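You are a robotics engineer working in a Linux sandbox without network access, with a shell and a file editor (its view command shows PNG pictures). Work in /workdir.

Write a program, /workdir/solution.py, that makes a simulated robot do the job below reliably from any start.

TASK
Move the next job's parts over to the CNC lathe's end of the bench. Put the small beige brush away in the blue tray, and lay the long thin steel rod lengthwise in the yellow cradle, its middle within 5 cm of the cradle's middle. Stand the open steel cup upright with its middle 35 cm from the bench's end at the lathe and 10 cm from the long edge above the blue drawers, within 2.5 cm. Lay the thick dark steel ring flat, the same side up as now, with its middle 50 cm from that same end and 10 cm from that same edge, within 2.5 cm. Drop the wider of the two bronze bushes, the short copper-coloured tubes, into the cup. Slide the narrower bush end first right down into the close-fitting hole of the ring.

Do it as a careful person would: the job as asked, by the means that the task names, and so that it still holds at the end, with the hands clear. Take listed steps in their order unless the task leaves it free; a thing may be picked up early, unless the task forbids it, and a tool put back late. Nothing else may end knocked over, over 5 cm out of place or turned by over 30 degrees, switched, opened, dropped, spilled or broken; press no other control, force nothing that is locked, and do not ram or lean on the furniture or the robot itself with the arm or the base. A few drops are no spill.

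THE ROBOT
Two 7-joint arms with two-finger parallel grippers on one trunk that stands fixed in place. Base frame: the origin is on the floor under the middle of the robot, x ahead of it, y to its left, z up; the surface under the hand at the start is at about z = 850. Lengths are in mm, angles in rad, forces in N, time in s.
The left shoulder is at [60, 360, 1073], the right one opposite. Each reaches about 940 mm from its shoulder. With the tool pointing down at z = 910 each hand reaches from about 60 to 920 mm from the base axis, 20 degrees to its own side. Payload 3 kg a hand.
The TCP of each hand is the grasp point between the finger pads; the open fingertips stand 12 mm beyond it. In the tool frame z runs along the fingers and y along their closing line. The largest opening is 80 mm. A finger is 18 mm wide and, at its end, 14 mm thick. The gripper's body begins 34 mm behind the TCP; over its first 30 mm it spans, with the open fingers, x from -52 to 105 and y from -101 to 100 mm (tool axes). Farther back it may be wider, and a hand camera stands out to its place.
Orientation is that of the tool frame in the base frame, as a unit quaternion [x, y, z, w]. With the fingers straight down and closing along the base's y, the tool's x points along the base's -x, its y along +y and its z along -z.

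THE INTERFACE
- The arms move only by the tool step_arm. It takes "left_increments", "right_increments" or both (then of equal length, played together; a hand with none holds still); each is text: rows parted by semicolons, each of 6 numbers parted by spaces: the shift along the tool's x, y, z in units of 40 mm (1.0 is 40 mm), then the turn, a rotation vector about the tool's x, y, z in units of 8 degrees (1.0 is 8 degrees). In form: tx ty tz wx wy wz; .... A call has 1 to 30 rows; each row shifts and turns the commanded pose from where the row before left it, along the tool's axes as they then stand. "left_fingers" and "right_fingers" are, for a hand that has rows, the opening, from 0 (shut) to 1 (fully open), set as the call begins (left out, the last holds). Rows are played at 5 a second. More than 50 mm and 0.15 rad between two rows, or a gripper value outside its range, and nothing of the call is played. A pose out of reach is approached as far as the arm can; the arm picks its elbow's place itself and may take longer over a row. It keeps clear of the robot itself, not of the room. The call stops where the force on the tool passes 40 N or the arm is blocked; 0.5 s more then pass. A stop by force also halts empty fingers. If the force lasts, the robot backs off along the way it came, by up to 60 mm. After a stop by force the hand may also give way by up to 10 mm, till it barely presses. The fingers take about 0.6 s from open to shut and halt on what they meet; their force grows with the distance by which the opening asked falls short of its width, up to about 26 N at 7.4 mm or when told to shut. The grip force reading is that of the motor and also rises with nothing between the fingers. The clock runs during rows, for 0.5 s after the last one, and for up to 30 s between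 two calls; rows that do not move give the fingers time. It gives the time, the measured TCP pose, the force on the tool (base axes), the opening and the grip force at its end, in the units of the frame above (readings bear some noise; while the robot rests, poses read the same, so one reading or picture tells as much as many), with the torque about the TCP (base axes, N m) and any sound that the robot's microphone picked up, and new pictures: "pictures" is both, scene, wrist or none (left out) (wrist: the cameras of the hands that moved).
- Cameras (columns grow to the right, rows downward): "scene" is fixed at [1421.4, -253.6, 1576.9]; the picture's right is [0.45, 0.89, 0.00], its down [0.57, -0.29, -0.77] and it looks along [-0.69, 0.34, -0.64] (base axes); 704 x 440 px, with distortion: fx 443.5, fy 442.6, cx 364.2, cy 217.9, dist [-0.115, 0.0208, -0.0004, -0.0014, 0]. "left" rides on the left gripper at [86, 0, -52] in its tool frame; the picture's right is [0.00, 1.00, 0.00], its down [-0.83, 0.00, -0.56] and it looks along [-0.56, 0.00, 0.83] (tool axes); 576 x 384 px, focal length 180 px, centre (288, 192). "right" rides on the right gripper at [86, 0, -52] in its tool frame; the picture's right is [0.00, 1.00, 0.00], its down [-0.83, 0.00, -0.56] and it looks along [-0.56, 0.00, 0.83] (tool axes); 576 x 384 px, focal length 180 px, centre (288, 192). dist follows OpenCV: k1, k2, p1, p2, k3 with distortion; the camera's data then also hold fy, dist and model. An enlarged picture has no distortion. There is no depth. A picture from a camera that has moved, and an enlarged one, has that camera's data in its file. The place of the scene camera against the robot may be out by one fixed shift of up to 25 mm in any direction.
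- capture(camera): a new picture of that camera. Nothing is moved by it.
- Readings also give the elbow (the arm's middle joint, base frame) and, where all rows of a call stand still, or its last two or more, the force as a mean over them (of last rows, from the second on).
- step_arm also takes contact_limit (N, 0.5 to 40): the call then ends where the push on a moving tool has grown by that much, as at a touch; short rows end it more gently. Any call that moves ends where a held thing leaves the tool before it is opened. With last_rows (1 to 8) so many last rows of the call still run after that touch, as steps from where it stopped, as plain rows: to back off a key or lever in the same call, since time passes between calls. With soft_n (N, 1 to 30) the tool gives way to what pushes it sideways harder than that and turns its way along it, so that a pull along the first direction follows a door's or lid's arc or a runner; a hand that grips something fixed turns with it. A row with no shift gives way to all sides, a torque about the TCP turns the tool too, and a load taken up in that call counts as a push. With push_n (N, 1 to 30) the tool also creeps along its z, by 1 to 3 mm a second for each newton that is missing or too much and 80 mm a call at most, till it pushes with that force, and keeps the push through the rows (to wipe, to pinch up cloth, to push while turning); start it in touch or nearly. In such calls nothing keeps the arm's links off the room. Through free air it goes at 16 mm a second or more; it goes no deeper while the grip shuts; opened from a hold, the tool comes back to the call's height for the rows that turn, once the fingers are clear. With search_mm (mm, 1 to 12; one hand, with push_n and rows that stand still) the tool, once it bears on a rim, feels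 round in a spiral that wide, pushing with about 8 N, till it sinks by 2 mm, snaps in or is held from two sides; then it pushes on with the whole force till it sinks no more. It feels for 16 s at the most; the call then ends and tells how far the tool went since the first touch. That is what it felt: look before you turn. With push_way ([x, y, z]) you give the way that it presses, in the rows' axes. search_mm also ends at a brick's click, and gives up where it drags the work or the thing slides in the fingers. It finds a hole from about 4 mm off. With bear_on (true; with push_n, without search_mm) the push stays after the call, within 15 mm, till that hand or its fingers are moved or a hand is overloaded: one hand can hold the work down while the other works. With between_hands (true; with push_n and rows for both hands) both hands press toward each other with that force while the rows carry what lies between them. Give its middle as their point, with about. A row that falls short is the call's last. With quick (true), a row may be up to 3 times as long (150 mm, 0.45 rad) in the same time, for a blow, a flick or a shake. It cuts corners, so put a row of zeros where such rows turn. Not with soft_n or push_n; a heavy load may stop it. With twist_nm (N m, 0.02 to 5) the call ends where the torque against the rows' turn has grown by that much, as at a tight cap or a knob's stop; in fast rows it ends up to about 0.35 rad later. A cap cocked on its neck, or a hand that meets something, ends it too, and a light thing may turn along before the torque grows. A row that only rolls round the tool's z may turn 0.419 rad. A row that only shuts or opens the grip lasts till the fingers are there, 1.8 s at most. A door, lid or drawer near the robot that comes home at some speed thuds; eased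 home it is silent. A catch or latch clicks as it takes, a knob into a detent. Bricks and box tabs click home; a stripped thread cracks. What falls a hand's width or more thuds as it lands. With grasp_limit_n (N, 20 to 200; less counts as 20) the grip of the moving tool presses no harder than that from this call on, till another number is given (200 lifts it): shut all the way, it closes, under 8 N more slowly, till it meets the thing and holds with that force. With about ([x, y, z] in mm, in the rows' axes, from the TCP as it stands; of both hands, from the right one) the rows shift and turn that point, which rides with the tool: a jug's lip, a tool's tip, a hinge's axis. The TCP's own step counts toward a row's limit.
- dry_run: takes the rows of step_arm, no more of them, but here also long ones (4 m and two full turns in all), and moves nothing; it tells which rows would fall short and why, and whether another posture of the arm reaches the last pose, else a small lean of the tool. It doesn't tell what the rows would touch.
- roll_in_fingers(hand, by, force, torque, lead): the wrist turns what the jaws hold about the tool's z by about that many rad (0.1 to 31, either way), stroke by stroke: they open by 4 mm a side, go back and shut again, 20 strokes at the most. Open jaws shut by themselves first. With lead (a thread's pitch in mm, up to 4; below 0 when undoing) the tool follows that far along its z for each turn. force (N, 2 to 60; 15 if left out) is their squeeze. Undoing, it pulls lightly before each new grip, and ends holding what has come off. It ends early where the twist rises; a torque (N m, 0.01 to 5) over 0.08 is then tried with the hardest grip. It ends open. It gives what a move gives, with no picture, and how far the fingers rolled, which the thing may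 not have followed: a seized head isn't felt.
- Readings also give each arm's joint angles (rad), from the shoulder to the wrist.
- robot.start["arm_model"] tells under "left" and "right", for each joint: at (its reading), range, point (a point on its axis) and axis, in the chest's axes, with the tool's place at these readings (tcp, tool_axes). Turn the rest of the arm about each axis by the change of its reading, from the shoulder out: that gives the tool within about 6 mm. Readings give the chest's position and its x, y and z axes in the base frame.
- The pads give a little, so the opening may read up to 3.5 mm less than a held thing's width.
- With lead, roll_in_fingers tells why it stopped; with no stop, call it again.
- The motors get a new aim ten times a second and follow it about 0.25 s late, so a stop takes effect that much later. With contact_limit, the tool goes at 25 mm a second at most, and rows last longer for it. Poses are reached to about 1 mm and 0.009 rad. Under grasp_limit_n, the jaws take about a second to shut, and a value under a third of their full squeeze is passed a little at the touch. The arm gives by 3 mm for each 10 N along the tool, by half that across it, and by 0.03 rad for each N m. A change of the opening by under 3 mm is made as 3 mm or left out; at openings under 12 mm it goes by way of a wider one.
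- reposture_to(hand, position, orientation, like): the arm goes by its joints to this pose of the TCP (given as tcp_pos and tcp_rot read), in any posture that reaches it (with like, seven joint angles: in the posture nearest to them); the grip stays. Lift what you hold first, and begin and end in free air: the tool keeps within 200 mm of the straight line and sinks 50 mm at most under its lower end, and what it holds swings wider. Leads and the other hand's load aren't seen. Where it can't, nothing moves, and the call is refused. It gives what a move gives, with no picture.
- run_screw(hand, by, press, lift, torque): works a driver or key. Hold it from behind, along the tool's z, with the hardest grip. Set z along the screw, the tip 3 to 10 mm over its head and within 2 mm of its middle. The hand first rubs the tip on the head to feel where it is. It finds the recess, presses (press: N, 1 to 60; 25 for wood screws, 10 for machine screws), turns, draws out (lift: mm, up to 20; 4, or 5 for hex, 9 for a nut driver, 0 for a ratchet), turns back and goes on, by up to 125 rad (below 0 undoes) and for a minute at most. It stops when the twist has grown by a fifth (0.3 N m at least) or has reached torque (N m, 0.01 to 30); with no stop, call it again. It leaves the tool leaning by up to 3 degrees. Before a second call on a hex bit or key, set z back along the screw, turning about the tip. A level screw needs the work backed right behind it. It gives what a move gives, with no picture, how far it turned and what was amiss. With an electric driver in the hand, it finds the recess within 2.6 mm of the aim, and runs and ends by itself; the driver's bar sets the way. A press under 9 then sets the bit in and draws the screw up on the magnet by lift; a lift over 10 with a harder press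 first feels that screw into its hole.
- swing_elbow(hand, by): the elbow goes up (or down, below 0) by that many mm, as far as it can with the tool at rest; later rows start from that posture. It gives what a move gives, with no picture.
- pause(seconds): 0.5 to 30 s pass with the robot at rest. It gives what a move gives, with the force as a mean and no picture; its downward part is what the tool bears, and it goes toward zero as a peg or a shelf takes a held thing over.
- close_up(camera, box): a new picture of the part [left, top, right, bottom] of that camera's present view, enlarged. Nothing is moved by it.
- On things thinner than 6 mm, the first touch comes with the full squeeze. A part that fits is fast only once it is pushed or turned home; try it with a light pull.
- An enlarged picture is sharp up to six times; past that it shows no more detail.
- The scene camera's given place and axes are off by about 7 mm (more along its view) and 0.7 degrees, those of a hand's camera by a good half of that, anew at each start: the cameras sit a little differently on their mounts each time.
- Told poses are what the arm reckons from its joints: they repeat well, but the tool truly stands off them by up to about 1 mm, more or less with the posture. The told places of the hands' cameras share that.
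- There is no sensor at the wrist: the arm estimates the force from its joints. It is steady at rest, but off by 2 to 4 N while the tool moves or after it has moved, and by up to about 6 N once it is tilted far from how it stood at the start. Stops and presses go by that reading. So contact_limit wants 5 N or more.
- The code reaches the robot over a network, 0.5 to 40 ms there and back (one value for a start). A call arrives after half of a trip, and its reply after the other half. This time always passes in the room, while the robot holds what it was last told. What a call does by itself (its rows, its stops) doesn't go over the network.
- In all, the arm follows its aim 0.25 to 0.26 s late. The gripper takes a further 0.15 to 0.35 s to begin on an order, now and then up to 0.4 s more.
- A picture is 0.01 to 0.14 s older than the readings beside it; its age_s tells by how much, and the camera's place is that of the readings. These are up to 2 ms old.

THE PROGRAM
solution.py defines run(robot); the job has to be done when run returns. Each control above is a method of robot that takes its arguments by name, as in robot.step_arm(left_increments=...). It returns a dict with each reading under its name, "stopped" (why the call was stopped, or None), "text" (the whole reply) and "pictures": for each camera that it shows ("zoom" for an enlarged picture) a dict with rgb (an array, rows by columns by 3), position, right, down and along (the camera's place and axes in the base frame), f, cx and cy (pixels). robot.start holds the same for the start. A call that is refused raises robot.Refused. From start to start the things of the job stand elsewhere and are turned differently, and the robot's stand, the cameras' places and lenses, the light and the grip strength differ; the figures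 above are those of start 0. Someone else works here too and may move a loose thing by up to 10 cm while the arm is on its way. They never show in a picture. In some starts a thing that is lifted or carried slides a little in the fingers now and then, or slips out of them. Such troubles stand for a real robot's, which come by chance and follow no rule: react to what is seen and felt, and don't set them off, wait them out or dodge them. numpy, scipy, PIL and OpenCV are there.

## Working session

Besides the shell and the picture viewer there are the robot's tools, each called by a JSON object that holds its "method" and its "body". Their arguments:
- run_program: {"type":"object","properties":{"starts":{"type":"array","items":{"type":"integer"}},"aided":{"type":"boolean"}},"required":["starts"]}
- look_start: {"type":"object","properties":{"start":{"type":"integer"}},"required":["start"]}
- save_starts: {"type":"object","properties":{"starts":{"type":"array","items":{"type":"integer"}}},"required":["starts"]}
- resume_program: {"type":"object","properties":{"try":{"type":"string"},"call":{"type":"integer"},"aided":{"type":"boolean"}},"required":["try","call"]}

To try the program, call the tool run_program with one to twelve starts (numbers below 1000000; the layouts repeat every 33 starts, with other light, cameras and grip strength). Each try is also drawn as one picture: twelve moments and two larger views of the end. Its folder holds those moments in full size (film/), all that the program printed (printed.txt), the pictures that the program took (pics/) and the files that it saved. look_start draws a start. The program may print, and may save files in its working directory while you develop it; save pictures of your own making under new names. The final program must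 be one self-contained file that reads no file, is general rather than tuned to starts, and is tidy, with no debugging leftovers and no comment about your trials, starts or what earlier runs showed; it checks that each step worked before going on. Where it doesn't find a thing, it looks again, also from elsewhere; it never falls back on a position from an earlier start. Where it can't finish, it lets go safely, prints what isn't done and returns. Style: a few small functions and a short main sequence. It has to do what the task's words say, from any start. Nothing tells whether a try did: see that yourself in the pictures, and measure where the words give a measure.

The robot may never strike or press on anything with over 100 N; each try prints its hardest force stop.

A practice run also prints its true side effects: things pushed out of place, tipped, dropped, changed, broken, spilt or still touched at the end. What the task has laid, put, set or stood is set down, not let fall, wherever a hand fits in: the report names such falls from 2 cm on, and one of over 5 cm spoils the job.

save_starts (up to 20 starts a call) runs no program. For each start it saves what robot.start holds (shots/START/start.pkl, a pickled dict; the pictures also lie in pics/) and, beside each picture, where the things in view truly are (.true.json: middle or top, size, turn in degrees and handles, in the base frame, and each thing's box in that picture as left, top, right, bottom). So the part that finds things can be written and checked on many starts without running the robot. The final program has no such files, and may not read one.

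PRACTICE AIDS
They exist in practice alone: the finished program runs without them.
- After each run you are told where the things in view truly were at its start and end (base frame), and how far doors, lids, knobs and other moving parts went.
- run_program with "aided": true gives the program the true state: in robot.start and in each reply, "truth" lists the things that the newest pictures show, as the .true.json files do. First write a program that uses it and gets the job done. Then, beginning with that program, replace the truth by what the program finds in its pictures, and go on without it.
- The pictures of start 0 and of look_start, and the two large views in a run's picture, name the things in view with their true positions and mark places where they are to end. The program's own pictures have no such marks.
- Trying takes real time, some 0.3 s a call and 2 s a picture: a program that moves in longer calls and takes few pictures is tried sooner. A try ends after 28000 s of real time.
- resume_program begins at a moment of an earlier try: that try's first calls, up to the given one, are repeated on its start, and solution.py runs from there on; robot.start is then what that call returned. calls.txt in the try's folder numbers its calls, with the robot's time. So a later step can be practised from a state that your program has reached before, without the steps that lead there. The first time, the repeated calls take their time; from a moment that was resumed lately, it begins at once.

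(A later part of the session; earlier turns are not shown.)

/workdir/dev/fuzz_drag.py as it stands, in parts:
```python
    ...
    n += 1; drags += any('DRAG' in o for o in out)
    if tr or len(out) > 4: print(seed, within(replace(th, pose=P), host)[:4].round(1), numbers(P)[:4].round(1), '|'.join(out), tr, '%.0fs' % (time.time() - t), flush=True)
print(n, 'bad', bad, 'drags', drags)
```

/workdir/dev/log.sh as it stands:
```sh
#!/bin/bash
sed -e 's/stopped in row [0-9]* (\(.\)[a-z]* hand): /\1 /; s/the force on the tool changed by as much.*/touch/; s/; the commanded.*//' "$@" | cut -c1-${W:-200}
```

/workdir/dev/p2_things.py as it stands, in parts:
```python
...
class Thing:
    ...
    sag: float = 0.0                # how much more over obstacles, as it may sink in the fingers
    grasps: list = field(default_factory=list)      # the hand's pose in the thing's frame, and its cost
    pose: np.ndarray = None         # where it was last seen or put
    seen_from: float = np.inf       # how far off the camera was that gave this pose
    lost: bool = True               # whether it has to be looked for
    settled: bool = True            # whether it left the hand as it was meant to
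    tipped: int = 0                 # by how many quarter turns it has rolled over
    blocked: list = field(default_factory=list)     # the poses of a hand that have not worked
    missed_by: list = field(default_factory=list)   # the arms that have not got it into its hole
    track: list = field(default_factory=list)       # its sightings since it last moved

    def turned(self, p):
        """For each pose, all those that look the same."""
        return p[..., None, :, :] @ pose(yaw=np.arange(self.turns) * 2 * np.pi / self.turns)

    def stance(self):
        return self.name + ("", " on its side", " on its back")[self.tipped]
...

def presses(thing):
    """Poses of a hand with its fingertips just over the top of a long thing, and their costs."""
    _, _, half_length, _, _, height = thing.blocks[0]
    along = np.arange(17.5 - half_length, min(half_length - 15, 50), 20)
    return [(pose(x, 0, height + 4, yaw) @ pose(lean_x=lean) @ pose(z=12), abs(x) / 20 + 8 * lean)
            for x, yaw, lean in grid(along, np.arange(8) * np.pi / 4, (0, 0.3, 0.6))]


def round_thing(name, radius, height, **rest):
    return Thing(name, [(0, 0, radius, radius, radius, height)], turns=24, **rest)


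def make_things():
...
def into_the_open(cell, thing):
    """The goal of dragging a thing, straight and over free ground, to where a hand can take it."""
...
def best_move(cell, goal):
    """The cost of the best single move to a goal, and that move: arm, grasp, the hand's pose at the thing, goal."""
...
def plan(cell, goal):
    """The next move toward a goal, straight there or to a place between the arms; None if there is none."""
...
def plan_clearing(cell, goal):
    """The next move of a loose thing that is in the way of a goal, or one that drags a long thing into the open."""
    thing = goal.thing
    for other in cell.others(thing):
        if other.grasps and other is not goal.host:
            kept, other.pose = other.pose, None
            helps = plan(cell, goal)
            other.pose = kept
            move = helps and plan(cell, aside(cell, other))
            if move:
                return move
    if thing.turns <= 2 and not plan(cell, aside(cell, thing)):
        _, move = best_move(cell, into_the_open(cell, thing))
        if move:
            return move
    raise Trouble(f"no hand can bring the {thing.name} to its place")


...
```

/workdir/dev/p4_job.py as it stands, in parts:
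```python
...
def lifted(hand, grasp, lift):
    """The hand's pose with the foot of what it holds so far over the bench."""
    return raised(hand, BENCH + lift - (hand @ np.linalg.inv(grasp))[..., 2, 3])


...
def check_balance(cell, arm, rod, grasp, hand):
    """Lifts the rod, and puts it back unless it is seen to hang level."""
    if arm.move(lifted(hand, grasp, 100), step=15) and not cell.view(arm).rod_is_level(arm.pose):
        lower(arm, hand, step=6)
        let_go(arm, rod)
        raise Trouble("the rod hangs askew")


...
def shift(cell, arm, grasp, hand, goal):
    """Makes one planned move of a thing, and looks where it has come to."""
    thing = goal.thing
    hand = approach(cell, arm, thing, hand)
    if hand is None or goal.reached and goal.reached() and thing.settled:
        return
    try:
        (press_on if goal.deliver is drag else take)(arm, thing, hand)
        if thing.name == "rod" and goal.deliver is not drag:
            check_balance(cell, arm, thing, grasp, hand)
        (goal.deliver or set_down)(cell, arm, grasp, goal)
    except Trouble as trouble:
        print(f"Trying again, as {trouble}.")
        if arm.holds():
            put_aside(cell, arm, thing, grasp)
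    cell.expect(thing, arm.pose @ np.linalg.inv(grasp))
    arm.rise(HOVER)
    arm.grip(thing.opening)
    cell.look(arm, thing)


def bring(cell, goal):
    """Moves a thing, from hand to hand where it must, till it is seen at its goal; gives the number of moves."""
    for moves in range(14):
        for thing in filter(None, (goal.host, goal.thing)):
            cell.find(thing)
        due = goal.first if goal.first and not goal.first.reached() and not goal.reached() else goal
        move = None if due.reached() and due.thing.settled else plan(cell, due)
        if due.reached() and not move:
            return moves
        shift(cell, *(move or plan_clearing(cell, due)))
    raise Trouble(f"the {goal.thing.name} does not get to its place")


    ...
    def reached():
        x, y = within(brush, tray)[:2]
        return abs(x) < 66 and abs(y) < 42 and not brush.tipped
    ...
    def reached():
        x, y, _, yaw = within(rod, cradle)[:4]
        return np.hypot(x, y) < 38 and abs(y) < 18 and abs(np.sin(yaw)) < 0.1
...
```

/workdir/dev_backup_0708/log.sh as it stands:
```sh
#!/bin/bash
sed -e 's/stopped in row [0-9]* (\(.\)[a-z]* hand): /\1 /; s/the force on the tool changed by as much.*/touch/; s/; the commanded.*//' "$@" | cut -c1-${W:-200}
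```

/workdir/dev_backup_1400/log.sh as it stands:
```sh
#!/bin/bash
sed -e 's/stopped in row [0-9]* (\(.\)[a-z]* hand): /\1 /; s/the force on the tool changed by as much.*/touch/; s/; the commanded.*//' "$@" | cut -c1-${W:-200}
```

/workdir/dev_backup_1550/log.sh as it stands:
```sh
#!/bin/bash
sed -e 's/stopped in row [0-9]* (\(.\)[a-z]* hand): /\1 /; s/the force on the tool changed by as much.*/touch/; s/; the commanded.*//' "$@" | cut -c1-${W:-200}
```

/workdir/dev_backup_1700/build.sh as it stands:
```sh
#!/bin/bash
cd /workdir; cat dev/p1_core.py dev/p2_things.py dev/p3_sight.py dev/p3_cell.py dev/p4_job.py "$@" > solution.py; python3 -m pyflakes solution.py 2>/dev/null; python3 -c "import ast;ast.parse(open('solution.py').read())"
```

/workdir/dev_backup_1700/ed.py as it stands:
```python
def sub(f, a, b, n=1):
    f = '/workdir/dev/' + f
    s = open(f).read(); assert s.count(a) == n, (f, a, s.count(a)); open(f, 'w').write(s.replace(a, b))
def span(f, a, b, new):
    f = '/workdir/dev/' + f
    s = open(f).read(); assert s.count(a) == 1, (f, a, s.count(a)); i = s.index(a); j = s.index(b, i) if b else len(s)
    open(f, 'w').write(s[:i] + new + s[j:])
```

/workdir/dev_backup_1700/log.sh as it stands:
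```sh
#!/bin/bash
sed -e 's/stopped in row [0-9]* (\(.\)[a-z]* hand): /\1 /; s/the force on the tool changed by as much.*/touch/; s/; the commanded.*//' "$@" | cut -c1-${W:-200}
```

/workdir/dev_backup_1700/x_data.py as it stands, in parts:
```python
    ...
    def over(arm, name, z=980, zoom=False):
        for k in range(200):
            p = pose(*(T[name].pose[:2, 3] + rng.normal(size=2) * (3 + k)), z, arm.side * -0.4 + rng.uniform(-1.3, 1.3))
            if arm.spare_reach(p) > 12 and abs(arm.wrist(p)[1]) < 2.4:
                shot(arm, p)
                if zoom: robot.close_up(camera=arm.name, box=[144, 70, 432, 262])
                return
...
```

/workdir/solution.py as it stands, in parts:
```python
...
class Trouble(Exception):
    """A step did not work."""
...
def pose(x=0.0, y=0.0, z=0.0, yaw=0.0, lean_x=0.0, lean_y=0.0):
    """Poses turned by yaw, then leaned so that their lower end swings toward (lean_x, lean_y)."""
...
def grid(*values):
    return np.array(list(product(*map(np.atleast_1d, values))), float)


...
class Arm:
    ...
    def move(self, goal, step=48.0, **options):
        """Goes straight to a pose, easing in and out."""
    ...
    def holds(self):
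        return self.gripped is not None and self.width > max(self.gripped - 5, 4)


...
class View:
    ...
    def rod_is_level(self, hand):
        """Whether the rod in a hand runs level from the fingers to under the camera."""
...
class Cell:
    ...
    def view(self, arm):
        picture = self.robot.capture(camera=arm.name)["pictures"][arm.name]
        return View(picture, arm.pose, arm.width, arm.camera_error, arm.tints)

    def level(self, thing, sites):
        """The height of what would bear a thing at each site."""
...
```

```bash
cd /workdir; f() { W=170 dev/log.sh $1 | grep -v "look . $" | sed -n "$2" | sed 's/ | brus.*tilt 90//' | awk '{k=$0; sub(/\[[0-9]+\]/,"",k); if (k!=p) print; p=k}' | head -$3; }; echo 238; f runs/046_start238/log.txt '3,$p' 24; echo 241; f runs/047_start241/log.txt '/drop brush/,$p' 30; echo 243;  f runs/047_start243/log.txt '/drop brush/,$p' 90
```

```text
238
brush left relay drag [902.88 157.62 897.9   -0.84   0.4   -0.45] [-30.     6.78  47.9   -1.57  -0.    -0.6 ]
    [29] look l BRUS 0.71 [ -1.4 -10.4   0.   -0. ] tilt 90
    [31] look l BRUS 0.5 [-1.1 -9.8  0.  -0.2] tilt 90
      [33] stop [900.7, 163.2, 898.8] [0.3, 1.3, -1.0] 0.0 l touch
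      [34] stop [900.9, 163.2, 898.6] [0.3, 1.1, -1.5] 0.0 l touch
    [38] look l BRUS None [  9.4 -60.5   0.    2.8] tilt 180
    [50] look r BRUS None [  9.4 -60.5   0.    2.8] tilt 180
    [56] look l BRUS None [  9.4 -60.5   0.    2.8] tilt 180
    [74] look r BRUS None [  9.4 -60.5   0.    2.8] tilt 180
    [80] look l BRUS None [  9.4 -60.5   0.    2.8] tilt 180
rod right direct None [555.8  237.7  864.     1.51  -0.    -0.  ] [-28.   0.  14.   0.  -0.  -0.]
    [98] look r brus None [  9.4 -60.5   0.    2.8] tilt 180 | ROD 0.68 [ 2.5 -0.8  0.  -0. ]
    [100] look r brus None [  9.4 -60.5   0.    2.8] tilt 180 | ROD 0.62 [-0.8 -0.8  0.  -0. ]
!! drop rod 135 [797.4 -64.9 938.    1.5   0.    0. ]
Trying again, as the rod was lost on the way.
    [112] look r brus None [  9.4 -60.5   0.    2.8] tilt 180 | ROD 0.59 [ 1.1 -0.2  0.  -0. ]
rod right relay drag [ 794.27 -150.32  892.     -0.04   -0.     -0.  ] [-92.5    0.    32.    -1.57  -0.    -0.  ]
    [114] look r brus None [  9.4 -60.5   0.    2.8] tilt 180 | ROD 0.53 [ 0.7 -0.1  0.  -0. ]
    [116] look r brus None [  9.4 -60.5   0.    2.8] tilt 180 | ROD 0.52 [ 1.8  0.1  0.  -0. ]
      [118] stop [793.6, -149.7, 888.5] [2.3, 0.3, 2.0] 0.0 r touch
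      [119] stop [793.5, -149.7, 888.5] [1.9, 0.3, 1.8] 0.0 r touch
    [123] look r brus None [  9.4 -60.5   0.    2.8] tilt 180 | ROD 0.51 [ 0.1  0.1  0.  -0. ]
rod right direct None [ 781.24 -129.82  874.      1.51   -0.     -0.  ] [-28.   0.  14.   0.  -0.  -0.]
    [126] look r brus None [  9.4 -60.5   0.    2.8] tilt 180 | ROD 0.6 [-1.4 -0.2  0.  -0. ]
241
!! drop brush 88 [902.4 311.1 925.1   0.4   0.    0. ]
Trying again, as the brush was lost on the way.
    [61] look l BRUS 0.81 [-0.2 -0.1  0.   3.1]
brush left relay drag [899.02 316.88 897.9   -0.95   0.35  -0.49] [-10.     6.78  47.9   -1.57  -0.    -0.6 ]
    [63] look l BRUS 0.84 [-0.6 -2.1  0.   3.1]
    [65] look l BRUS 0.85 [-1.5 -1.9  0.   3.1]
      [67] stop [898.2, 318.7, 919.9] [1.8, 0.2, -0.6] 0.0 l touch
      [68] stop [899.1, 319.4, 898.8] [0.5, -0.7, 3.0] 0.0 l touch
      [69] stop [899.1, 319.4, 898.8] [3.1, -1.0, 3.7] 0.0 l touch
    [73] look l BRUS 0.6 [  0.6 -15.5   4.    3. ] tilt 78 | rod None [-14.4   5.5   0.   -0. ]
brush left relay drag [865.59 306.97 899.46  -1.07   0.14  -0.26] [-30.     3.55  49.46  -1.57  -0.    -0.3 ]
    [76] look l BRUS 0.77 [-0.4 -9.8  4.   3.1] tilt 78 | rod None [-14.4   5.5   0.   -0. ]
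    [78] look l BRUS 0.76 [ -0.8 -10.7   4.    3.1] tilt 78 | rod None [-14.4   5.5   0.   -0. ]
      [80] stop [871.2, 301.9, 899.5] [0.0, -0.5, 2.8] 0.0 l touch
      [81] stop [870.8, 301.8, 899.4] [1.0, -1.6, 1.7] 0.0 l touch
    [85] look l BRUS None [ 18.6 -57.6   0.    3. ] tilt 180 | rod None [-14.4   5.5   0.   -0. ]
    [88] look l BRUS None [ 18.6 -57.6   0.    3. ] tilt 180
    [97] look r BRUS None [ 18.6 -57.6   0.    3. ] tilt 180
    [103] look l BRUS None [ 18.6 -57.6   0.    3. ] tilt 180
    [121] look r BRUS None [ 18.6 -57.6   0.    3. ] tilt 180
    [127] look l BRUS None [ 18.6 -57.6   0.    3. ] tilt 180
rod left relay None [726.67 425.2  864.     0.5   -0.    -0.  ] [-28.     0.    14.     3.14  -0.    -0.  ]
    [143] look l brus None [ 18.6 -57.6   0.    3. ] tilt 180 | ROD 0.57 [-1.1  0.   0.   0. ]
    [145] look l brus None [ 18.6 -57.6   0.    3. ] tilt 180 | ROD 0.66 [-0.9  0.   0.   0. ]
    [153] look l brus None [ 18.6 -57.6   0.    3. ] tilt 180 | HELD [-2.2 -0.3  0.3] tilt 1 w 17.6
      [155] stop [675.8, 14.5, 863.6] [1.9, -0.5, -2.1] 17.6 l touch
      [156] stop [675.7, 14.3, 863.6] [1.5, -0.5, -1.6] 17.6 l touch
    [160] look l brus None [ 18.6 -57.6   0.    3. ] tilt 180 | ROD 0.67 [-2.2 -0.4  0.   0. ]
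rod right direct None [675.88  14.48 864.     0.52  -0.    -0.  ] [-28.     0.    14.     3.14  -0.    -0.  ]
    [164] look r brus None [ 18.6 -57.6   0.    3. ] tilt 180 | ROD 0.62 [-2.  1.  0.  0.]
243
!! drop brush 91 [764.3 139.9 925.   -0.9   0.    0. ]
Trying again, as the brush was lost on the way.
    [60] look l BRUS None [-35.2  -1.2   0.    2.5] tilt 180
    [62] look l BRUS 20.63 [-0.1 -1.1  0.  -3.1] tilt 180
brush left relay None [717.56 149.53 875.5   -0.19  -0.    -0.  ] [-13.    0.   25.5   0.   -0.   -0. ]
    [64] look l BRUS 20.66 [-0.  -0.6  0.  -3.1] tilt 180
    [66] look l BRUS 20.63 [-0.2 -1.2  0.  -3.1] tilt 180
    [73] look l HELD [0.3 0.3 0.1] tilt 180 w 35.0
      [75] stop [639.6, 131.2, 875.1] [1.9, 2.5, 2.0] 35.0 l touch
      [76] stop [639.6, 131.3, 875.1] [1.7, 2.2, 2.1] 35.0 l touch
    [80] look l BRUS 20.57 [ 0.3 -0.4  0.  -3.1] tilt 180
brush left direct turn_over [647.66 144.75 869.47   1.05  -0.39  -0.68] [28.47  0.   19.47  0.   -0.79 -0.  ]
    [83] look l BRUS 20.8 [ 1.  -0.   0.  -3.1] tilt 180
    [85] look l BRUS 20.78 [ 1.1  0.2  0.  -3.1] tilt 180
    [92] look l HELD [ 1.1  0.  -2.2] tilt 176 w 35.4
      [95] stop [693.3, 466.3, 927.2] [1.6, 0.8, 1.2] 35.4 l touch
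      [96] stop [693.2, 466.4, 927.2] [1.5, 1.1, 1.0] 35.4 l touch
Trying again, as the brush is not between the fingers.
    [107] look l BRUS 0.79 [-1.9  0.6  0.   0. ]
brush left direct None [682.39 425.93 875.25  -1.83  -0.1   -0.37] [-1.31  0.   25.25  0.    0.38 -0.  ]
    [109] look l BRUS 0.73 [-0.8  0.9  0.   0. ]
    [111] look l BRUS 0.77 [-1.   0.6  0.   0. ]
    [119] look l TRAY 0.75 [ 0.6 -0.2  0.  -3.1] | HELD [ 0.6 -0.1 -1. ] tilt 1 w 35.7
    [125] look l BRUS 0.78 [1.8 0.4 0.  0. ]
rod left relay None [739.72 372.78 864.     0.7   -0.    -0.  ] [-28.   0.  14.   0.  -0.  -0.]
    [128] look l ROD 0.64 [ 0.5 -0.2  0.   0. ]
    [130] look l ROD 0.6 [-0.3 -0.1  0.   0. ]
    [138] look l HELD [1.3 0.1 0.3] tilt 1 w 17.3
      [140] stop [573.1, 40.0, 864.0] [0.6, 1.3, -0.4] 17.3 l touch
      [141] stop [573.1, 40.0, 864.0] [0.6, 1.4, 0.1] 17.3 l touch
    [145] look l ROD 0.61 [-0.6  0.3  0.   0. ]
rod right direct None [573.62  40.93 864.     0.79  -0.    -0.  ] [-28.   0.  14.   0.  -0.  -0.]
    [149] look r ROD 0.64 [ 0.2 -0.3  0.   0. ]
    [151] look r ROD 0.61 [-0.8 -0.7  0.   0. ]
!! drop rod 121 [794.5 -84.8 936.2   1.5  -0.    0. ]
Trying again, as the rod was lost on the way.
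    [163] look r ROD 0.6 [-1.2 -0.7  0.  -0. ]
rod right direct None [ 793.62 -113.08  875.82    1.57    0.      0.24] [-28.85   0.    15.82   0.     0.24  -0.  ]
    [165] look r ROD 0.58 [-1.7 -0.6  0.  -0. ]
    [167] look r ROD 0.54 [-2.7 -0.3  0.  -0. ]
Trying again, as the rod hangs askew.
    [177] look r ROD 0.59 [-1.  -0.9  0.  -0. ]
rod right direct None [ 794.85 -113.8   875.82    1.57    0.      0.24] [-28.85   0.    15.82   0.     0.24  -0.  ]
    [179] look r ROD 0.58 [-0.9 -0.8  0.   0. ]
    [181] look r ROD 0.53 [-1.3 -0.3  0.   0. ]
      [185] stop [794.1, -114.3, 917.6] [-0.5, 1.2, -0.9] 0.0 r the held thing left the tool
Trying again, as the rod was lost on the way.
    [188] look r ROD 0.59 [-1. -0.  0.  0.]
rod right direct None [ 794.22 -113.89  875.82    1.58   -0.      0.24] [-28.85   0.    15.82   0.     0.24  -0.  ]
    [190] look r ROD 0.59 [-1.  -0.3  0.   0. ]
    [192] look r ROD 0.55 [-1.5  0.1  0.   0. ]
Trying again, as the rod hangs askew.
    [202] look r ROD 0.59 [-1.4 -0.8  0.  -0. ]
rod right direct None [ 795.23 -114.18  875.82    1.59   -0.      0.24] [-28.85   0.    15.82   0.     0.24  -0.  ]
    [204] look r ROD 0.58 [-1.3 -1.   0.  -0. ]
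    [206] look r ROD 0.53 [-2.1 -0.5  0.   0. ]
Trying again, as the rod hangs askew.
    [216] look r ROD 0.58 [-1.5 -1.1  0.  -0. ]
rod right direct None [ 795.59 -114.35  875.82    1.59   -0.      0.24] [-28.85   0.    15.82   0.     0.24  -0.  ]
    [218] look r ROD 0.59 [-1.5 -1.2  0.  -0. ]
    [220] look r ROD 0.53 [-1.3 -1.2  0.   0. ]
Trying again, as the rod hangs askew.
    [230] look r ROD 0.59 [-1.8 -0.2  0.  -0. ]
rod right direct None [ 796.69 -113.59  875.82    1.59   -0.      0.24] [-28.85   0.    15.82   0.     0.24  -0.  ]
    [232] look r ROD 0.59 [-2.4 -0.3  0.   0. ]
    [234] look r ROD 0.53 [-2.2 -0.   0.   0. ]
    [241] look r CRAD 0.76 [-1.5  0.8  0.   0. ] | HELD [ 1.7  0.3 -1.6] tilt 0 w 17.3
      [243] stop [791.0, -220.1, 876.5] [-0.5, -0.4, -1.1] 17.3 r touch
      [244] stop [791.1, -220.1, 876.5] [-0.8, 0.0, -1.1] 17.3 r touch
    [248] look r ROD 0.53 [-2.8 -1.4  0.  -0. ]
END {'brush': ([852.0, 139.0, 871.0], -30.0, 0), 'tray': ([856.0, 122.0, 854.0], 103.0, None), 'rod': ([791.0, -190.0, 868.0], 90.0, 0), 'cup': ([609.0, -104.0, 880.0], -
real 1212 cpu 88
```

```bash
cd /workdir; export OMP_NUM_THREADS=1 OPENBLAS_NUM_THREADS=1; cat > /tmp/e.py <<'EOF'
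import sys; sys.path.insert(0, 'dev')
from ed import *
span('p2_things.py', 'def presses(', 'def round_thing(', '''def presses(thing):
    """Poses of a hand with its fingertips just over the top of a long thing, and their costs.

    Leaned fingertips bear on their edge, which has to run across the thing lest that roll over."""
    _, _, half_length, _, _, height = thing.blocks[0]
    along = np.arange(17.5 - half_length, min(half_length - 15, 50), 20)
    return [(pose(x, 0, height + 4, yaw) @ pose(lean_x=lean) @ pose(z=12),
             abs(x) / 20 + lean * (8 + 80 * np.sin(yaw) ** 4))
            for x, yaw, lean in grid(along, np.arange(12) * np.pi / 6, (0, 0.3, 0.55))]


''')
sub('p2_things.py', "# the arms that have not got it into its hole", "# the arms in which it hung askew or missed its hole")
sub('p4_job.py', '''    """Lifts the rod, and puts it back unless it is seen to hang level."""
    if arm.move(lifted(hand, grasp, 100), step=15) and not cell.view(arm).rod_is_level(arm.pose):
''', '''    """Lifts the rod, and puts it back for a better grasp unless it is seen to hang level."""
    if arm.move(lifted(hand, grasp, 100), step=15) and not cell.view(arm).rod_is_level(arm.pose):
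        rod.missed_by.append(arm)
''')
sub('p4_job.py', '''        if thing.name == "rod" and goal.deliver is not drag:
''', '''        if thing.name == "rod" and arm.holds() and thing.missed_by.count(arm) < 3:
''')
sub('p2_things.py', '''        _, move = best_move(cell, into_the_open(cell, thing))
        if move:
            return move
    raise Trouble(f"no hand can bring the {thing.name} to its place")
''', '''        return best_move(cell, into_the_open(cell, thing))[1]
    return None
''')
sub('p4_job.py', '''        move = None if due.reached() and due.thing.settled else plan(cell, due)
        if due.reached() and not move:
            return moves
        shift(cell, *(move or plan_clearing(cell, due)))
''', '''        move = None if due.reached() and due.thing.settled else plan(cell, due) or plan_clearing(cell, due)
        if move:
            shift(cell, *move)
        elif due.reached():
            return moves
        else:
            raise Trouble(f"no hand can bring the {due.thing.name} to its place")
''')
EOF
python3 /tmp/e.py; dev/build.sh; awk 'length>120' solution.py; python3 dev/drag_test.py; sed -i "s/if tr or len(out) > 4: print/if tr or any('DRAG' in o for o in out): print/; s/th.tipped = seed % 3 if name == \"brush\" else 0/th.tipped = 0/" dev/fuzz_drag.py; timeout 400 python3 dev/fuzz_drag.py brush 0 50 | cut -c1-170
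```

```text
bru l l38 c9/9 r26/36|rod l l0 c4/23 r208/257|rod r l0 c23/25 r132/53|cup r l0 c30/37 r56/222|rin l l0 c21/21 r277/120|wid l l8 c36/60 r106/39|nar l l0 c60/29 r206/110 dip 0.0 [] 2s
rod r l0 c21/57 r168/264 DRAG [-76. -93.] g[-32.5   0.   32.   -1.   -0.   -0. ]|rod r l0 c19/25 r261/53|cup r l0 c30/37 r56/222|rin l l0 c21/21 r277/120|wid l l8 c36/60 r106/39|nar l l0 c60/29 r206/110 dip 0.0 [] 5s
bru l l17 c5/31 r36/69 DRAG [-42. -45.] g[-33.5   0.   49.5   0.    0.3  -0. ]|bru l l12 c16/10 r47/10|rod l l0 c4/23 r208/257|rod r l0 c23/25 r132/53|cup r l0 c30/37 r56/222|rin l l0 c21/21 r277/120|wid l l8 c36/60 r106/39|nar l l0 c60/29 r206/110 dip 0.0 [] 8s
1 [ -23.  -105.1    0.    -2. ] [849.6 146.6 850.    1.3] bru l l31 c24/24 r41/101 DRAG [-58.  14.] g[-4.6  3.1 48.2 -2.6 -0.5 -0.3]|bru l l22 c25/10 r46/43  11s
8 [26.3 86.7  0.  -3.1] [866.8 225.1 850.   -0.5] bru l l0 c16/22 r15/84 DRAG [-64.  39.] g[-30.    0.   50.    1.6  -0.   -0. ]|bru l l0 c22/22 r70/122|bru l l29 c19/9 r
10 [100.2  60.9   0.    1.3] [860.6 130.8 850.   -1.4] bru l l17 c5/36 r36/105 DRAG [-74. -13.] g[33.1  1.8 49.5 -2.6 -0.3 -0.2]|bru l l21 c19/10 r84/29  8s
11 [123.   34.5   0.   -1.5] [838.4 331.5 850.    0.7] bru l l0 c22/28 r48/100 DRAG [-55. -29.] g[-30.   0.  50.  -1.  -0.  -0.]|bru l l21 c23/7 r138/23  8s
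13 [ -31.1 -135.5    0.     0. ] [889.5 -57.7 850.    0.2] bru r l31 c4/12 r28/135 DRAG [-129.   36.] g[15.4  3.1 48.2 -2.6 -0.5 -0.3]|bru r l0 c14/23 r41/53|bru l l29 c2
16 [ 20.3 -92.9   0.   -0.3] [874.2 208.6 850.   -2.6] bru l l17 c10/28 r60/92 DRAG [-28.  18.] g[33.1 -1.8 49.5  2.6 -0.3  0.2]|bru l l12 c19/20 r41/206|bru l l38 c21/8 
18 [ -79.9 -110.5    0.    -2.9] [ 729.5 -120.1  850.     1.8] bru r l0 c21/24 r96/144 DRAG [-38. -38.] g[-10.    0.   50.   -1.6  -0.   -0. ]|bru r l0 c20/27 r144/65|bru
20 [-52.3  68.    0.    0.7] [924.7 135.7 850.    2.9] bru l l31 c12/15 r28/85 DRAG [-62.  -3.] g[35.4  3.1 48.2 -2.6 -0.5 -0.3]|bru l l21 c18/5 r69/17  5s
23 [-32.9  89.5   0.   -0.1] [881.2 350.2 850.    0.8] bru l l17 c8/25 r64/65 DRAG [-0. 64.] g[33.1 -1.8 49.5  2.6 -0.3  0.2]|bru l l22 c19/24 r37/152|bru l l29 c19/4 r17
26 [74.2 86.3  0.  -0.2] [857.  203.9 850.   -2.8] bru l l17 c16/23 r50/75 DRAG [-29.  -9.] g[33.1  1.8 49.5 -2.6 -0.3 -0.2]|bru l l12 c19/10 r79/43  9s
29 [-129.7  -26.     0.     1.1] [967.8 330.9 850.   -0.8] bru l l31 c17/60 r17/119 DRAG [-106.   63.] g[-35.4  -3.1  48.2   0.5   0.5   0.3]|bru l l38 c60/13 r85/15  7s
32 [119.3  22.8   0.    1.8] [806.8 233.7 850.   -2.7] bru l l0 c18/54 r40/63 DRAG [-18.  41.] g[-10.    0.   50.    1.6  -0.   -0. ]|bru l l12 c21/10 r120/36  10s
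33 [ -36.7 -101.6    0.     1. ] [ 688.4 -213.3  850.    -0.6] bru r l0 c22/35 r153/205 DRAG [-45. -43.] g[10.   0.  50.   0.5 -0.  -0. ]|bru l l22 c31/10 r52/28  9s
35 [ 34.3 -92.9   0.    1.5] [868.8 248.  850.   -1.9] bru l l17 c28/50 r26/72 DRAG [-37. 111.] g[26.9  1.8 49.5 -0.5  0.3 -0.2]|bru l l12 c21/11 r54/38  9s
39 [   2.  -102.5    0.     2.4] [ 737.5 -202.   850.     0.9] bru r l0 c22/28 r102/131 DRAG [-32.   8.] g[10.   0.  50.  -0.5 -0.  -0. ]|bru r l22 c23/18 r80/39|bru l l2
40 [-72.9  99.8   0.   -1.7] [911.1 100.4 850.    0.5] bru l l31 c15/13 r19/77 DRAG [-72. -25.] g[-15.4   3.1  48.2  -0.5   0.5  -0.3]|bru l l38 c4/8 r45/24  5s
43 [-16.7  84.1   0.    0. ] [895.5 359.6 850.    1. ] bru l l17 c5/23 r32/60 DRAG [-28.  38.] g[13.1 -1.8 49.5  2.6 -0.3  0.2]|bru l l22 c16/24 r42/152|bru l l29 c19/4 r
45 [ 45.4 -89.6   0.    0.1] [ 700.4 -295.4  850.    -1.5] bru r l0 c22/22 r162/221 DRAG [-57. -36.] g[-10.   0.  50.   1.  -0.  -0.]|bru r l12 c20/25 r220/80|bru l l22 c
47 [ -33.  -100.2    0.     2.7] [922.9 219.6 850.    2.9] bru l l17 c5/31 r23/114 DRAG [-101.  -40.] g[-33.5   0.   49.5   0.    0.3  -0. ]|bru l l22 c27/10 r107/37  6s
50 bad 0 drags 19
```

```bash
cd /workdir; python3 - <<'EOF'
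import sys; sys.path.insert(0, 'dev')
from ed import *
sub('p2_things.py', 'np.arange(17.5 - half_length, min(half_length - 15, 50), 20)', 'np.arange(27.5 - half_length, min(half_length - 25, 50), 20)')
EOF
dev/build.sh dev/hooks.py dev/x_b.py dev/x_only.py; tail -20 solution.py | head -8; sed -n 58,62p runs/047_start241/calls.txt
```

```text
        _run(spy)
    finally:
        if 'truth' in robot.start:
            spy.capture(camera='scene')
            print('END', {k: (v.get('centre') or v['top'], v['yaw'], v.get('tilt')) for k, v in spy.truth.items()})
        print('real', round(_tm.time() - t0), 'cpu', round(_tm.process_time() - c0))
        _pk.dump(spy.meta, open('meta.pkl', 'wb'))
ONLY='brush'
58 147.8 s step_arm
59 149.1 s step_arm
60 151.1 s step_arm
61 151.1 s capture
62 164.4 s step_arm
```

{"method": "resume_program", "body": {"try": "047_start241", "call": 60, "aided": true}}

```text
start 241: the program ran to its end; ended at 296 s after 61 calls; force stops 0; side effects: none; picture: runs/048_start241/film.png
truly, at the start (base frame, mm): small hand brush middle [790.0, -250.0, 877.0], turned 0.0 degrees; bush tray top [929.0, 226.0, 854.0], turned -157.0 degrees; long drift middle [714.0, 410.0, 858.0], turned -153.0 degrees; yellow cradle seat top [790.0, -250.0, 877.0], turned -90.0 degrees; steel housing middle [634.0, -132.0, 880.0], turned -130.0 degrees; bench front strip top [645.0, 50.0, 850.0], turned -90.0 degrees; ring gauge middle [583.0, 78.0, 862.0], turned 98.0 degrees; large bronze bush middle [635.0, 156.0, 867.0], turned 5.0 degrees; small bronze bush middle [579.0, 151.0, 867.0], turned 0.0 degrees; ring gauge bore top [583.0, 78.0, 850.0], turned 98.0 degrees; yellow cradle middle [790.0, -250.0, 881.0], turned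 -90.0 degrees; blue bush tray middle [929.0, 226.0, 865.0], turned -157.0 degrees; left bench drawer middle [697.0, 367.0, 734.0], slid to 0.0 (shut 0.0, open 400.0); kitchen scale tare button middle [804.0, 545.0, 869.0], slid to -0.0 (shut 0.0, open 2.0); right bench drawer middle [697.0, -267.0, 734.0], slid to 0.0 (shut 0.0, open 400.0)
truly, at the end (base frame, mm): small hand brush middle [918.0, 214.0, 871.0], turned -169.0 degrees; bush tray top [929.0, 226.0, 854.0], turned -157.0 degrees; long drift middle [714.0, 410.0, 858.0], turned -153.0 degrees; yellow cradle seat top [790.0, -250.0, 877.0], turned -90.0 degrees; steel housing middle [634.0, -132.0, 880.0], turned -130.0 degrees; bench front strip top [645.0, 50.0, 850.0], turned -90.0 degrees; ring gauge middle [583.0, 78.0, 862.0], turned 98.0 degrees; large bronze bush middle [635.0, 156.0, 867.0], turned 5.0 degrees; small bronze bush middle [579.0, 151.0, 867.0], turned 0.0 degrees; ring gauge bore top [583.0, 78.0, 850.0], turned 98.0 degrees; lathe emergency stop middle [440.0, -645.0, 1205.0], slid to 0.0 (shut 0.0, open 7.0); lube button middle [400.0, -662.0, 1078.0], slid to -0.0 (shut 0.0, open 4.0); spindle jog button middle [500.0, -662.0, 1078.0], slid to -0.0 (shut 0.0, open 4.0); turret index button middle [600.0, -662.0, 1078.0], slid to -0.0 (shut 0.0, open 4.0); work light switch middle [610.0, -657.0, 1208.0], turned to 30.0 degrees (shut -30.0, open 30.0)
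truly, parts that move: left bench drawer slides from 0 (shut) to 400 (open) mm: 0 at the start, 0 to 0 on the way, 0 at the end; kitchen scale tare button slides from 0 (shut) to 2 (open) mm: -0 at the start, -0 to -0 on the way, -0 at the end; right bench drawer slides from 0 (shut) to 400 (open) mm: 0 at the start, 0 to 0 on the way, 0 at the end; turret index button slides from 0 (shut) to 4 (open) mm: -0 at the start, -0 to -0 on the way, -0 at the end; chuck button slides from 0 (shut) to 4 (open) mm: -0 at the start, -0 to -0 on the way, -0 at the end; work light switch turns from -30 (shut) to 30 (open) degrees: 30 at the start, 30 to 30 on the way, 30 at the end; spindle jog button slides from 0 (shut) to 4 (open) mm: -0 at the start, -0 to -0 on the way, -0 at the end; lathe emergency stop slides from 0 (shut) to 7 (open) mm: 0 at the start, 0 to 0 on the way, 0 at the end
```

{"method": "resume_program", "body": {"try": "040_start26", "call": 40, "aided": true}}

```text
start 26: the program ran to its end; ended at 251 s after 70 calls; force stops 0; side effects: bush tray was pushed out of place; picture: runs/049_start26/film.png
truly, at the start (base frame, mm): small hand brush middle [790.0, -150.0, 877.0], turned 0.0 degrees; bush tray top [938.0, 263.0, 854.0], turned -29.0 degrees; long drift middle [685.0, 399.0, 858.0], turned 4.0 degrees; yellow cradle seat top [790.0, -150.0, 877.0], turned -90.0 degrees; steel housing middle [673.0, 72.0, 880.0], turned -174.0 degrees; bench front strip top [645.0, 150.0, 850.0], turned -90.0 degrees; ring gauge middle [570.0, 217.0, 862.0], turned 143.0 degrees; large bronze bush middle [774.0, 213.0, 867.0], turned -149.0 degrees; small bronze bush middle [660.0, 335.0, 867.0], turned -68.0 degrees; ring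 gauge bore top [570.0, 217.0, 850.0], turned 143.0 degrees; yellow cradle middle [790.0, -150.0, 881.0], turned -90.0 degrees
truly, at the end (base frame, mm): small hand brush middle [959.0, 332.0, 871.0], turned -1.0 degrees; bush tray top [972.0, 322.0, 854.0], turned -37.0 degrees; long drift middle [685.0, 399.0, 858.0], turned 4.0 degrees; yellow cradle seat top [790.0, -150.0, 877.0], turned -90.0 degrees; steel housing middle [673.0, 72.0, 880.0], turned -174.0 degrees; bench front strip top [645.0, 150.0, 850.0], turned -90.0 degrees; ring gauge middle [570.0, 217.0, 862.0], turned 143.0 degrees; large bronze bush middle [774.0, 213.0, 867.0], turned -149.0 degrees; small bronze bush middle [660.0, 335.0, 867.0], turned -68.0 degrees; ring gauge bore top [570.0, 217.0, 850.0], turned 143.0 degrees; lube button middle [400.0, -562.0, 1078.0], slid to -0.0 (shut 0.0, open 4.0); lathe emergency stop middle [440.0, -545.0, 1205.0], slid to 0.0 (shut 0.0, open 7.0); spindle jog button middle [500.0, -562.0, 1078.0], slid to -0.0 (shut 0.0, open 4.0); turret index button middle [600.0, -562.0, 1078.0], slid to -0.0 (shut 0.0, open 4.0); work light switch middle [610.0, -557.0, 1208.0], turned to 30.0 degrees (shut -30.0, open 30.0); chuck button middle [700.0, -562.0, 1078.0], slid to -0.0 (shut 0.0, open 4.0)
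truly, parts that move: turret index button slides from 0 (shut) to 4 (open) mm: -0 at the start, -0 to -0 on the way, -0 at the end; chuck button slides from 0 (shut) to 4 (open) mm: -0 at the start, -0 to -0 on the way, -0 at the end; work light switch turns from -30 (shut) to 30 (open) degrees: 30 at the start, 30 to 30 on the way, 30 at the end; spindle jog button slides from 0 (shut) to 4 (open) mm: -0 at the start, -0 to -0 on the way, -0 at the end; cycle stop button slides from 0 (shut) to 4 (open) mm: -0 at the start, -0 to -0 on the way, -0 at the end; lube button slides from 0 (shut) to 4 (open) mm: -0 at the start, -0 to -0 on the way, -0 at the end; lathe emergency stop slides from 0 (shut) to 7 (open) mm: 0 at the start, 0 to 0 on the way, 0 at the end; kitchen scale tare button slides from 0 (shut) to 2 (open) mm: -0 at the start, -0 to -0 on the way, -0 at the end
```

```bash
cd /workdir; grep END runs/040_start26/log.txt | cut -c1-200; for r in 048_start241 049_start26; do W=170 dev/log.sh runs/$r/log.txt | grep -v "look . $" | sed -n '3,$p' | cut -c1-150; done
```

```text
END {'brush': ([905.0, 262.0, 867.0], -39.0, 0), 'tray': ([972.0, 322.0, 854.0], -37.0, None), 'rod': ([791.0, -141.0, 868.0], 90.0, 0), 'cup': ([621.0, -198.0, 880.0], 122.0, 0), 'strip': ([645.0, 15
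corner [ 521.902 -650.964    0.004] (522.0, -650.0)
brush left relay drag [893.02 307.29 899.46   0.08   0.3    0.02] [23.07 -1.77 49.46  2.62 -0.26  0.15]
    [29] look l BRUS 0.81 [-1.  -0.1  0.   3.1]
    [31] look l BRUS 0.83 [-0.4 -0.3  0.   3.1]
      [33] stop [891.2, 305.9, 898.1] [0.9, -1.2, 1.7] 0.0 l touch
      [34] stop [891.2, 305.8, 898.1] [1.7, -1.9, 2.1] 0.0 l touch
    [38] look l BRUS 0.84 [ 0.3 -0.5  0.  -0. ]
brush left direct None [798.31 330.33 875.25   0.62   0.31   0.22] [-27.31   0.    25.25   0.     0.38  -0.  ]
    [41] look l BRUS 0.85 [ 0.3 -0.   0.  -0. ]
    [43] look l BRUS 0.83 [ 0.3 -0.   0.  -0. ]
    [49] look l TRAY 0.69 [-1.7 -0.8  0.  -0. ] | HELD [ 1.1 -0.3  0.9] tilt 0 w 35.6
    [55] look l BRUS 0.71 [-2.8  0.   0.   3.1]
END {'brush': ([918.0, 214.0, 871.0], -169.0, 0), 'tray': ([929.0, 226.0, 854.0], -157.0, None), 'rod': ([714.0, 410.0, 858.0], -153.0, 0), 'cup': ([6
real 307 cpu 26
corner [ 521.472 -546.732   -0.001] (522.0, -550.0)
    [35] look l TRAY 0.58 [ 3.4  6.   0.  -3.1]
brush left relay drag [885.57 274.2  899.46  -0.14   0.3   -0.04] [23.07  1.77 49.46 -2.62 -0.26 -0.15]
    [37] look l BRUS 0.79 [-1.  -0.5  0.   3.1]
    [39] look l BRUS 0.8 [-0.6 -0.2  0.   3.1]
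      [41] stop [885.1, 274.9, 898.1] [-1.3, -1.3, 0.6] 0.0 l touch
      [42] stop [885.2, 274.9, 898.1] [-1.3, -0.1, 0.5] 0.0 l touch
    [46] look l BRUS 0.79 [-0.1 -0.7  0.  -3.1]
brush left direct None [824.74 304.43 875.03  -0.65   0.42  -0.32] [-14.75   0.    25.03   0.     0.52  -0.  ]
    [49] look l BRUS 0.82 [-0.8 -1.4  0.  -3.1]
    [51] look l BRUS 0.83 [-1.4 -0.4  0.  -3.1]
    [57] look l TRAY 0.73 [ 0.5 -0.5  0.   3.1] | HELD [ 1.2 -0.3 -1.1] tilt 1 w 35.6
      [59] stop [943.4, 332.3, 879.1] [-2.6, 1.4, 1.3] 35.6 l touch
    [64] look l BRUS 0.75 [ 1.3 -0.3  0.   0. ]
END {'brush': ([959.0, 332.0, 871.0], -1.0, 0), 'tray': ([972.0, 322.0, 854.0], -37.0, None), 'rod': ([685.0, 399.0, 858.0], 4.0, 0), 'cup': ([673.0, 
real 313 cpu 27
```

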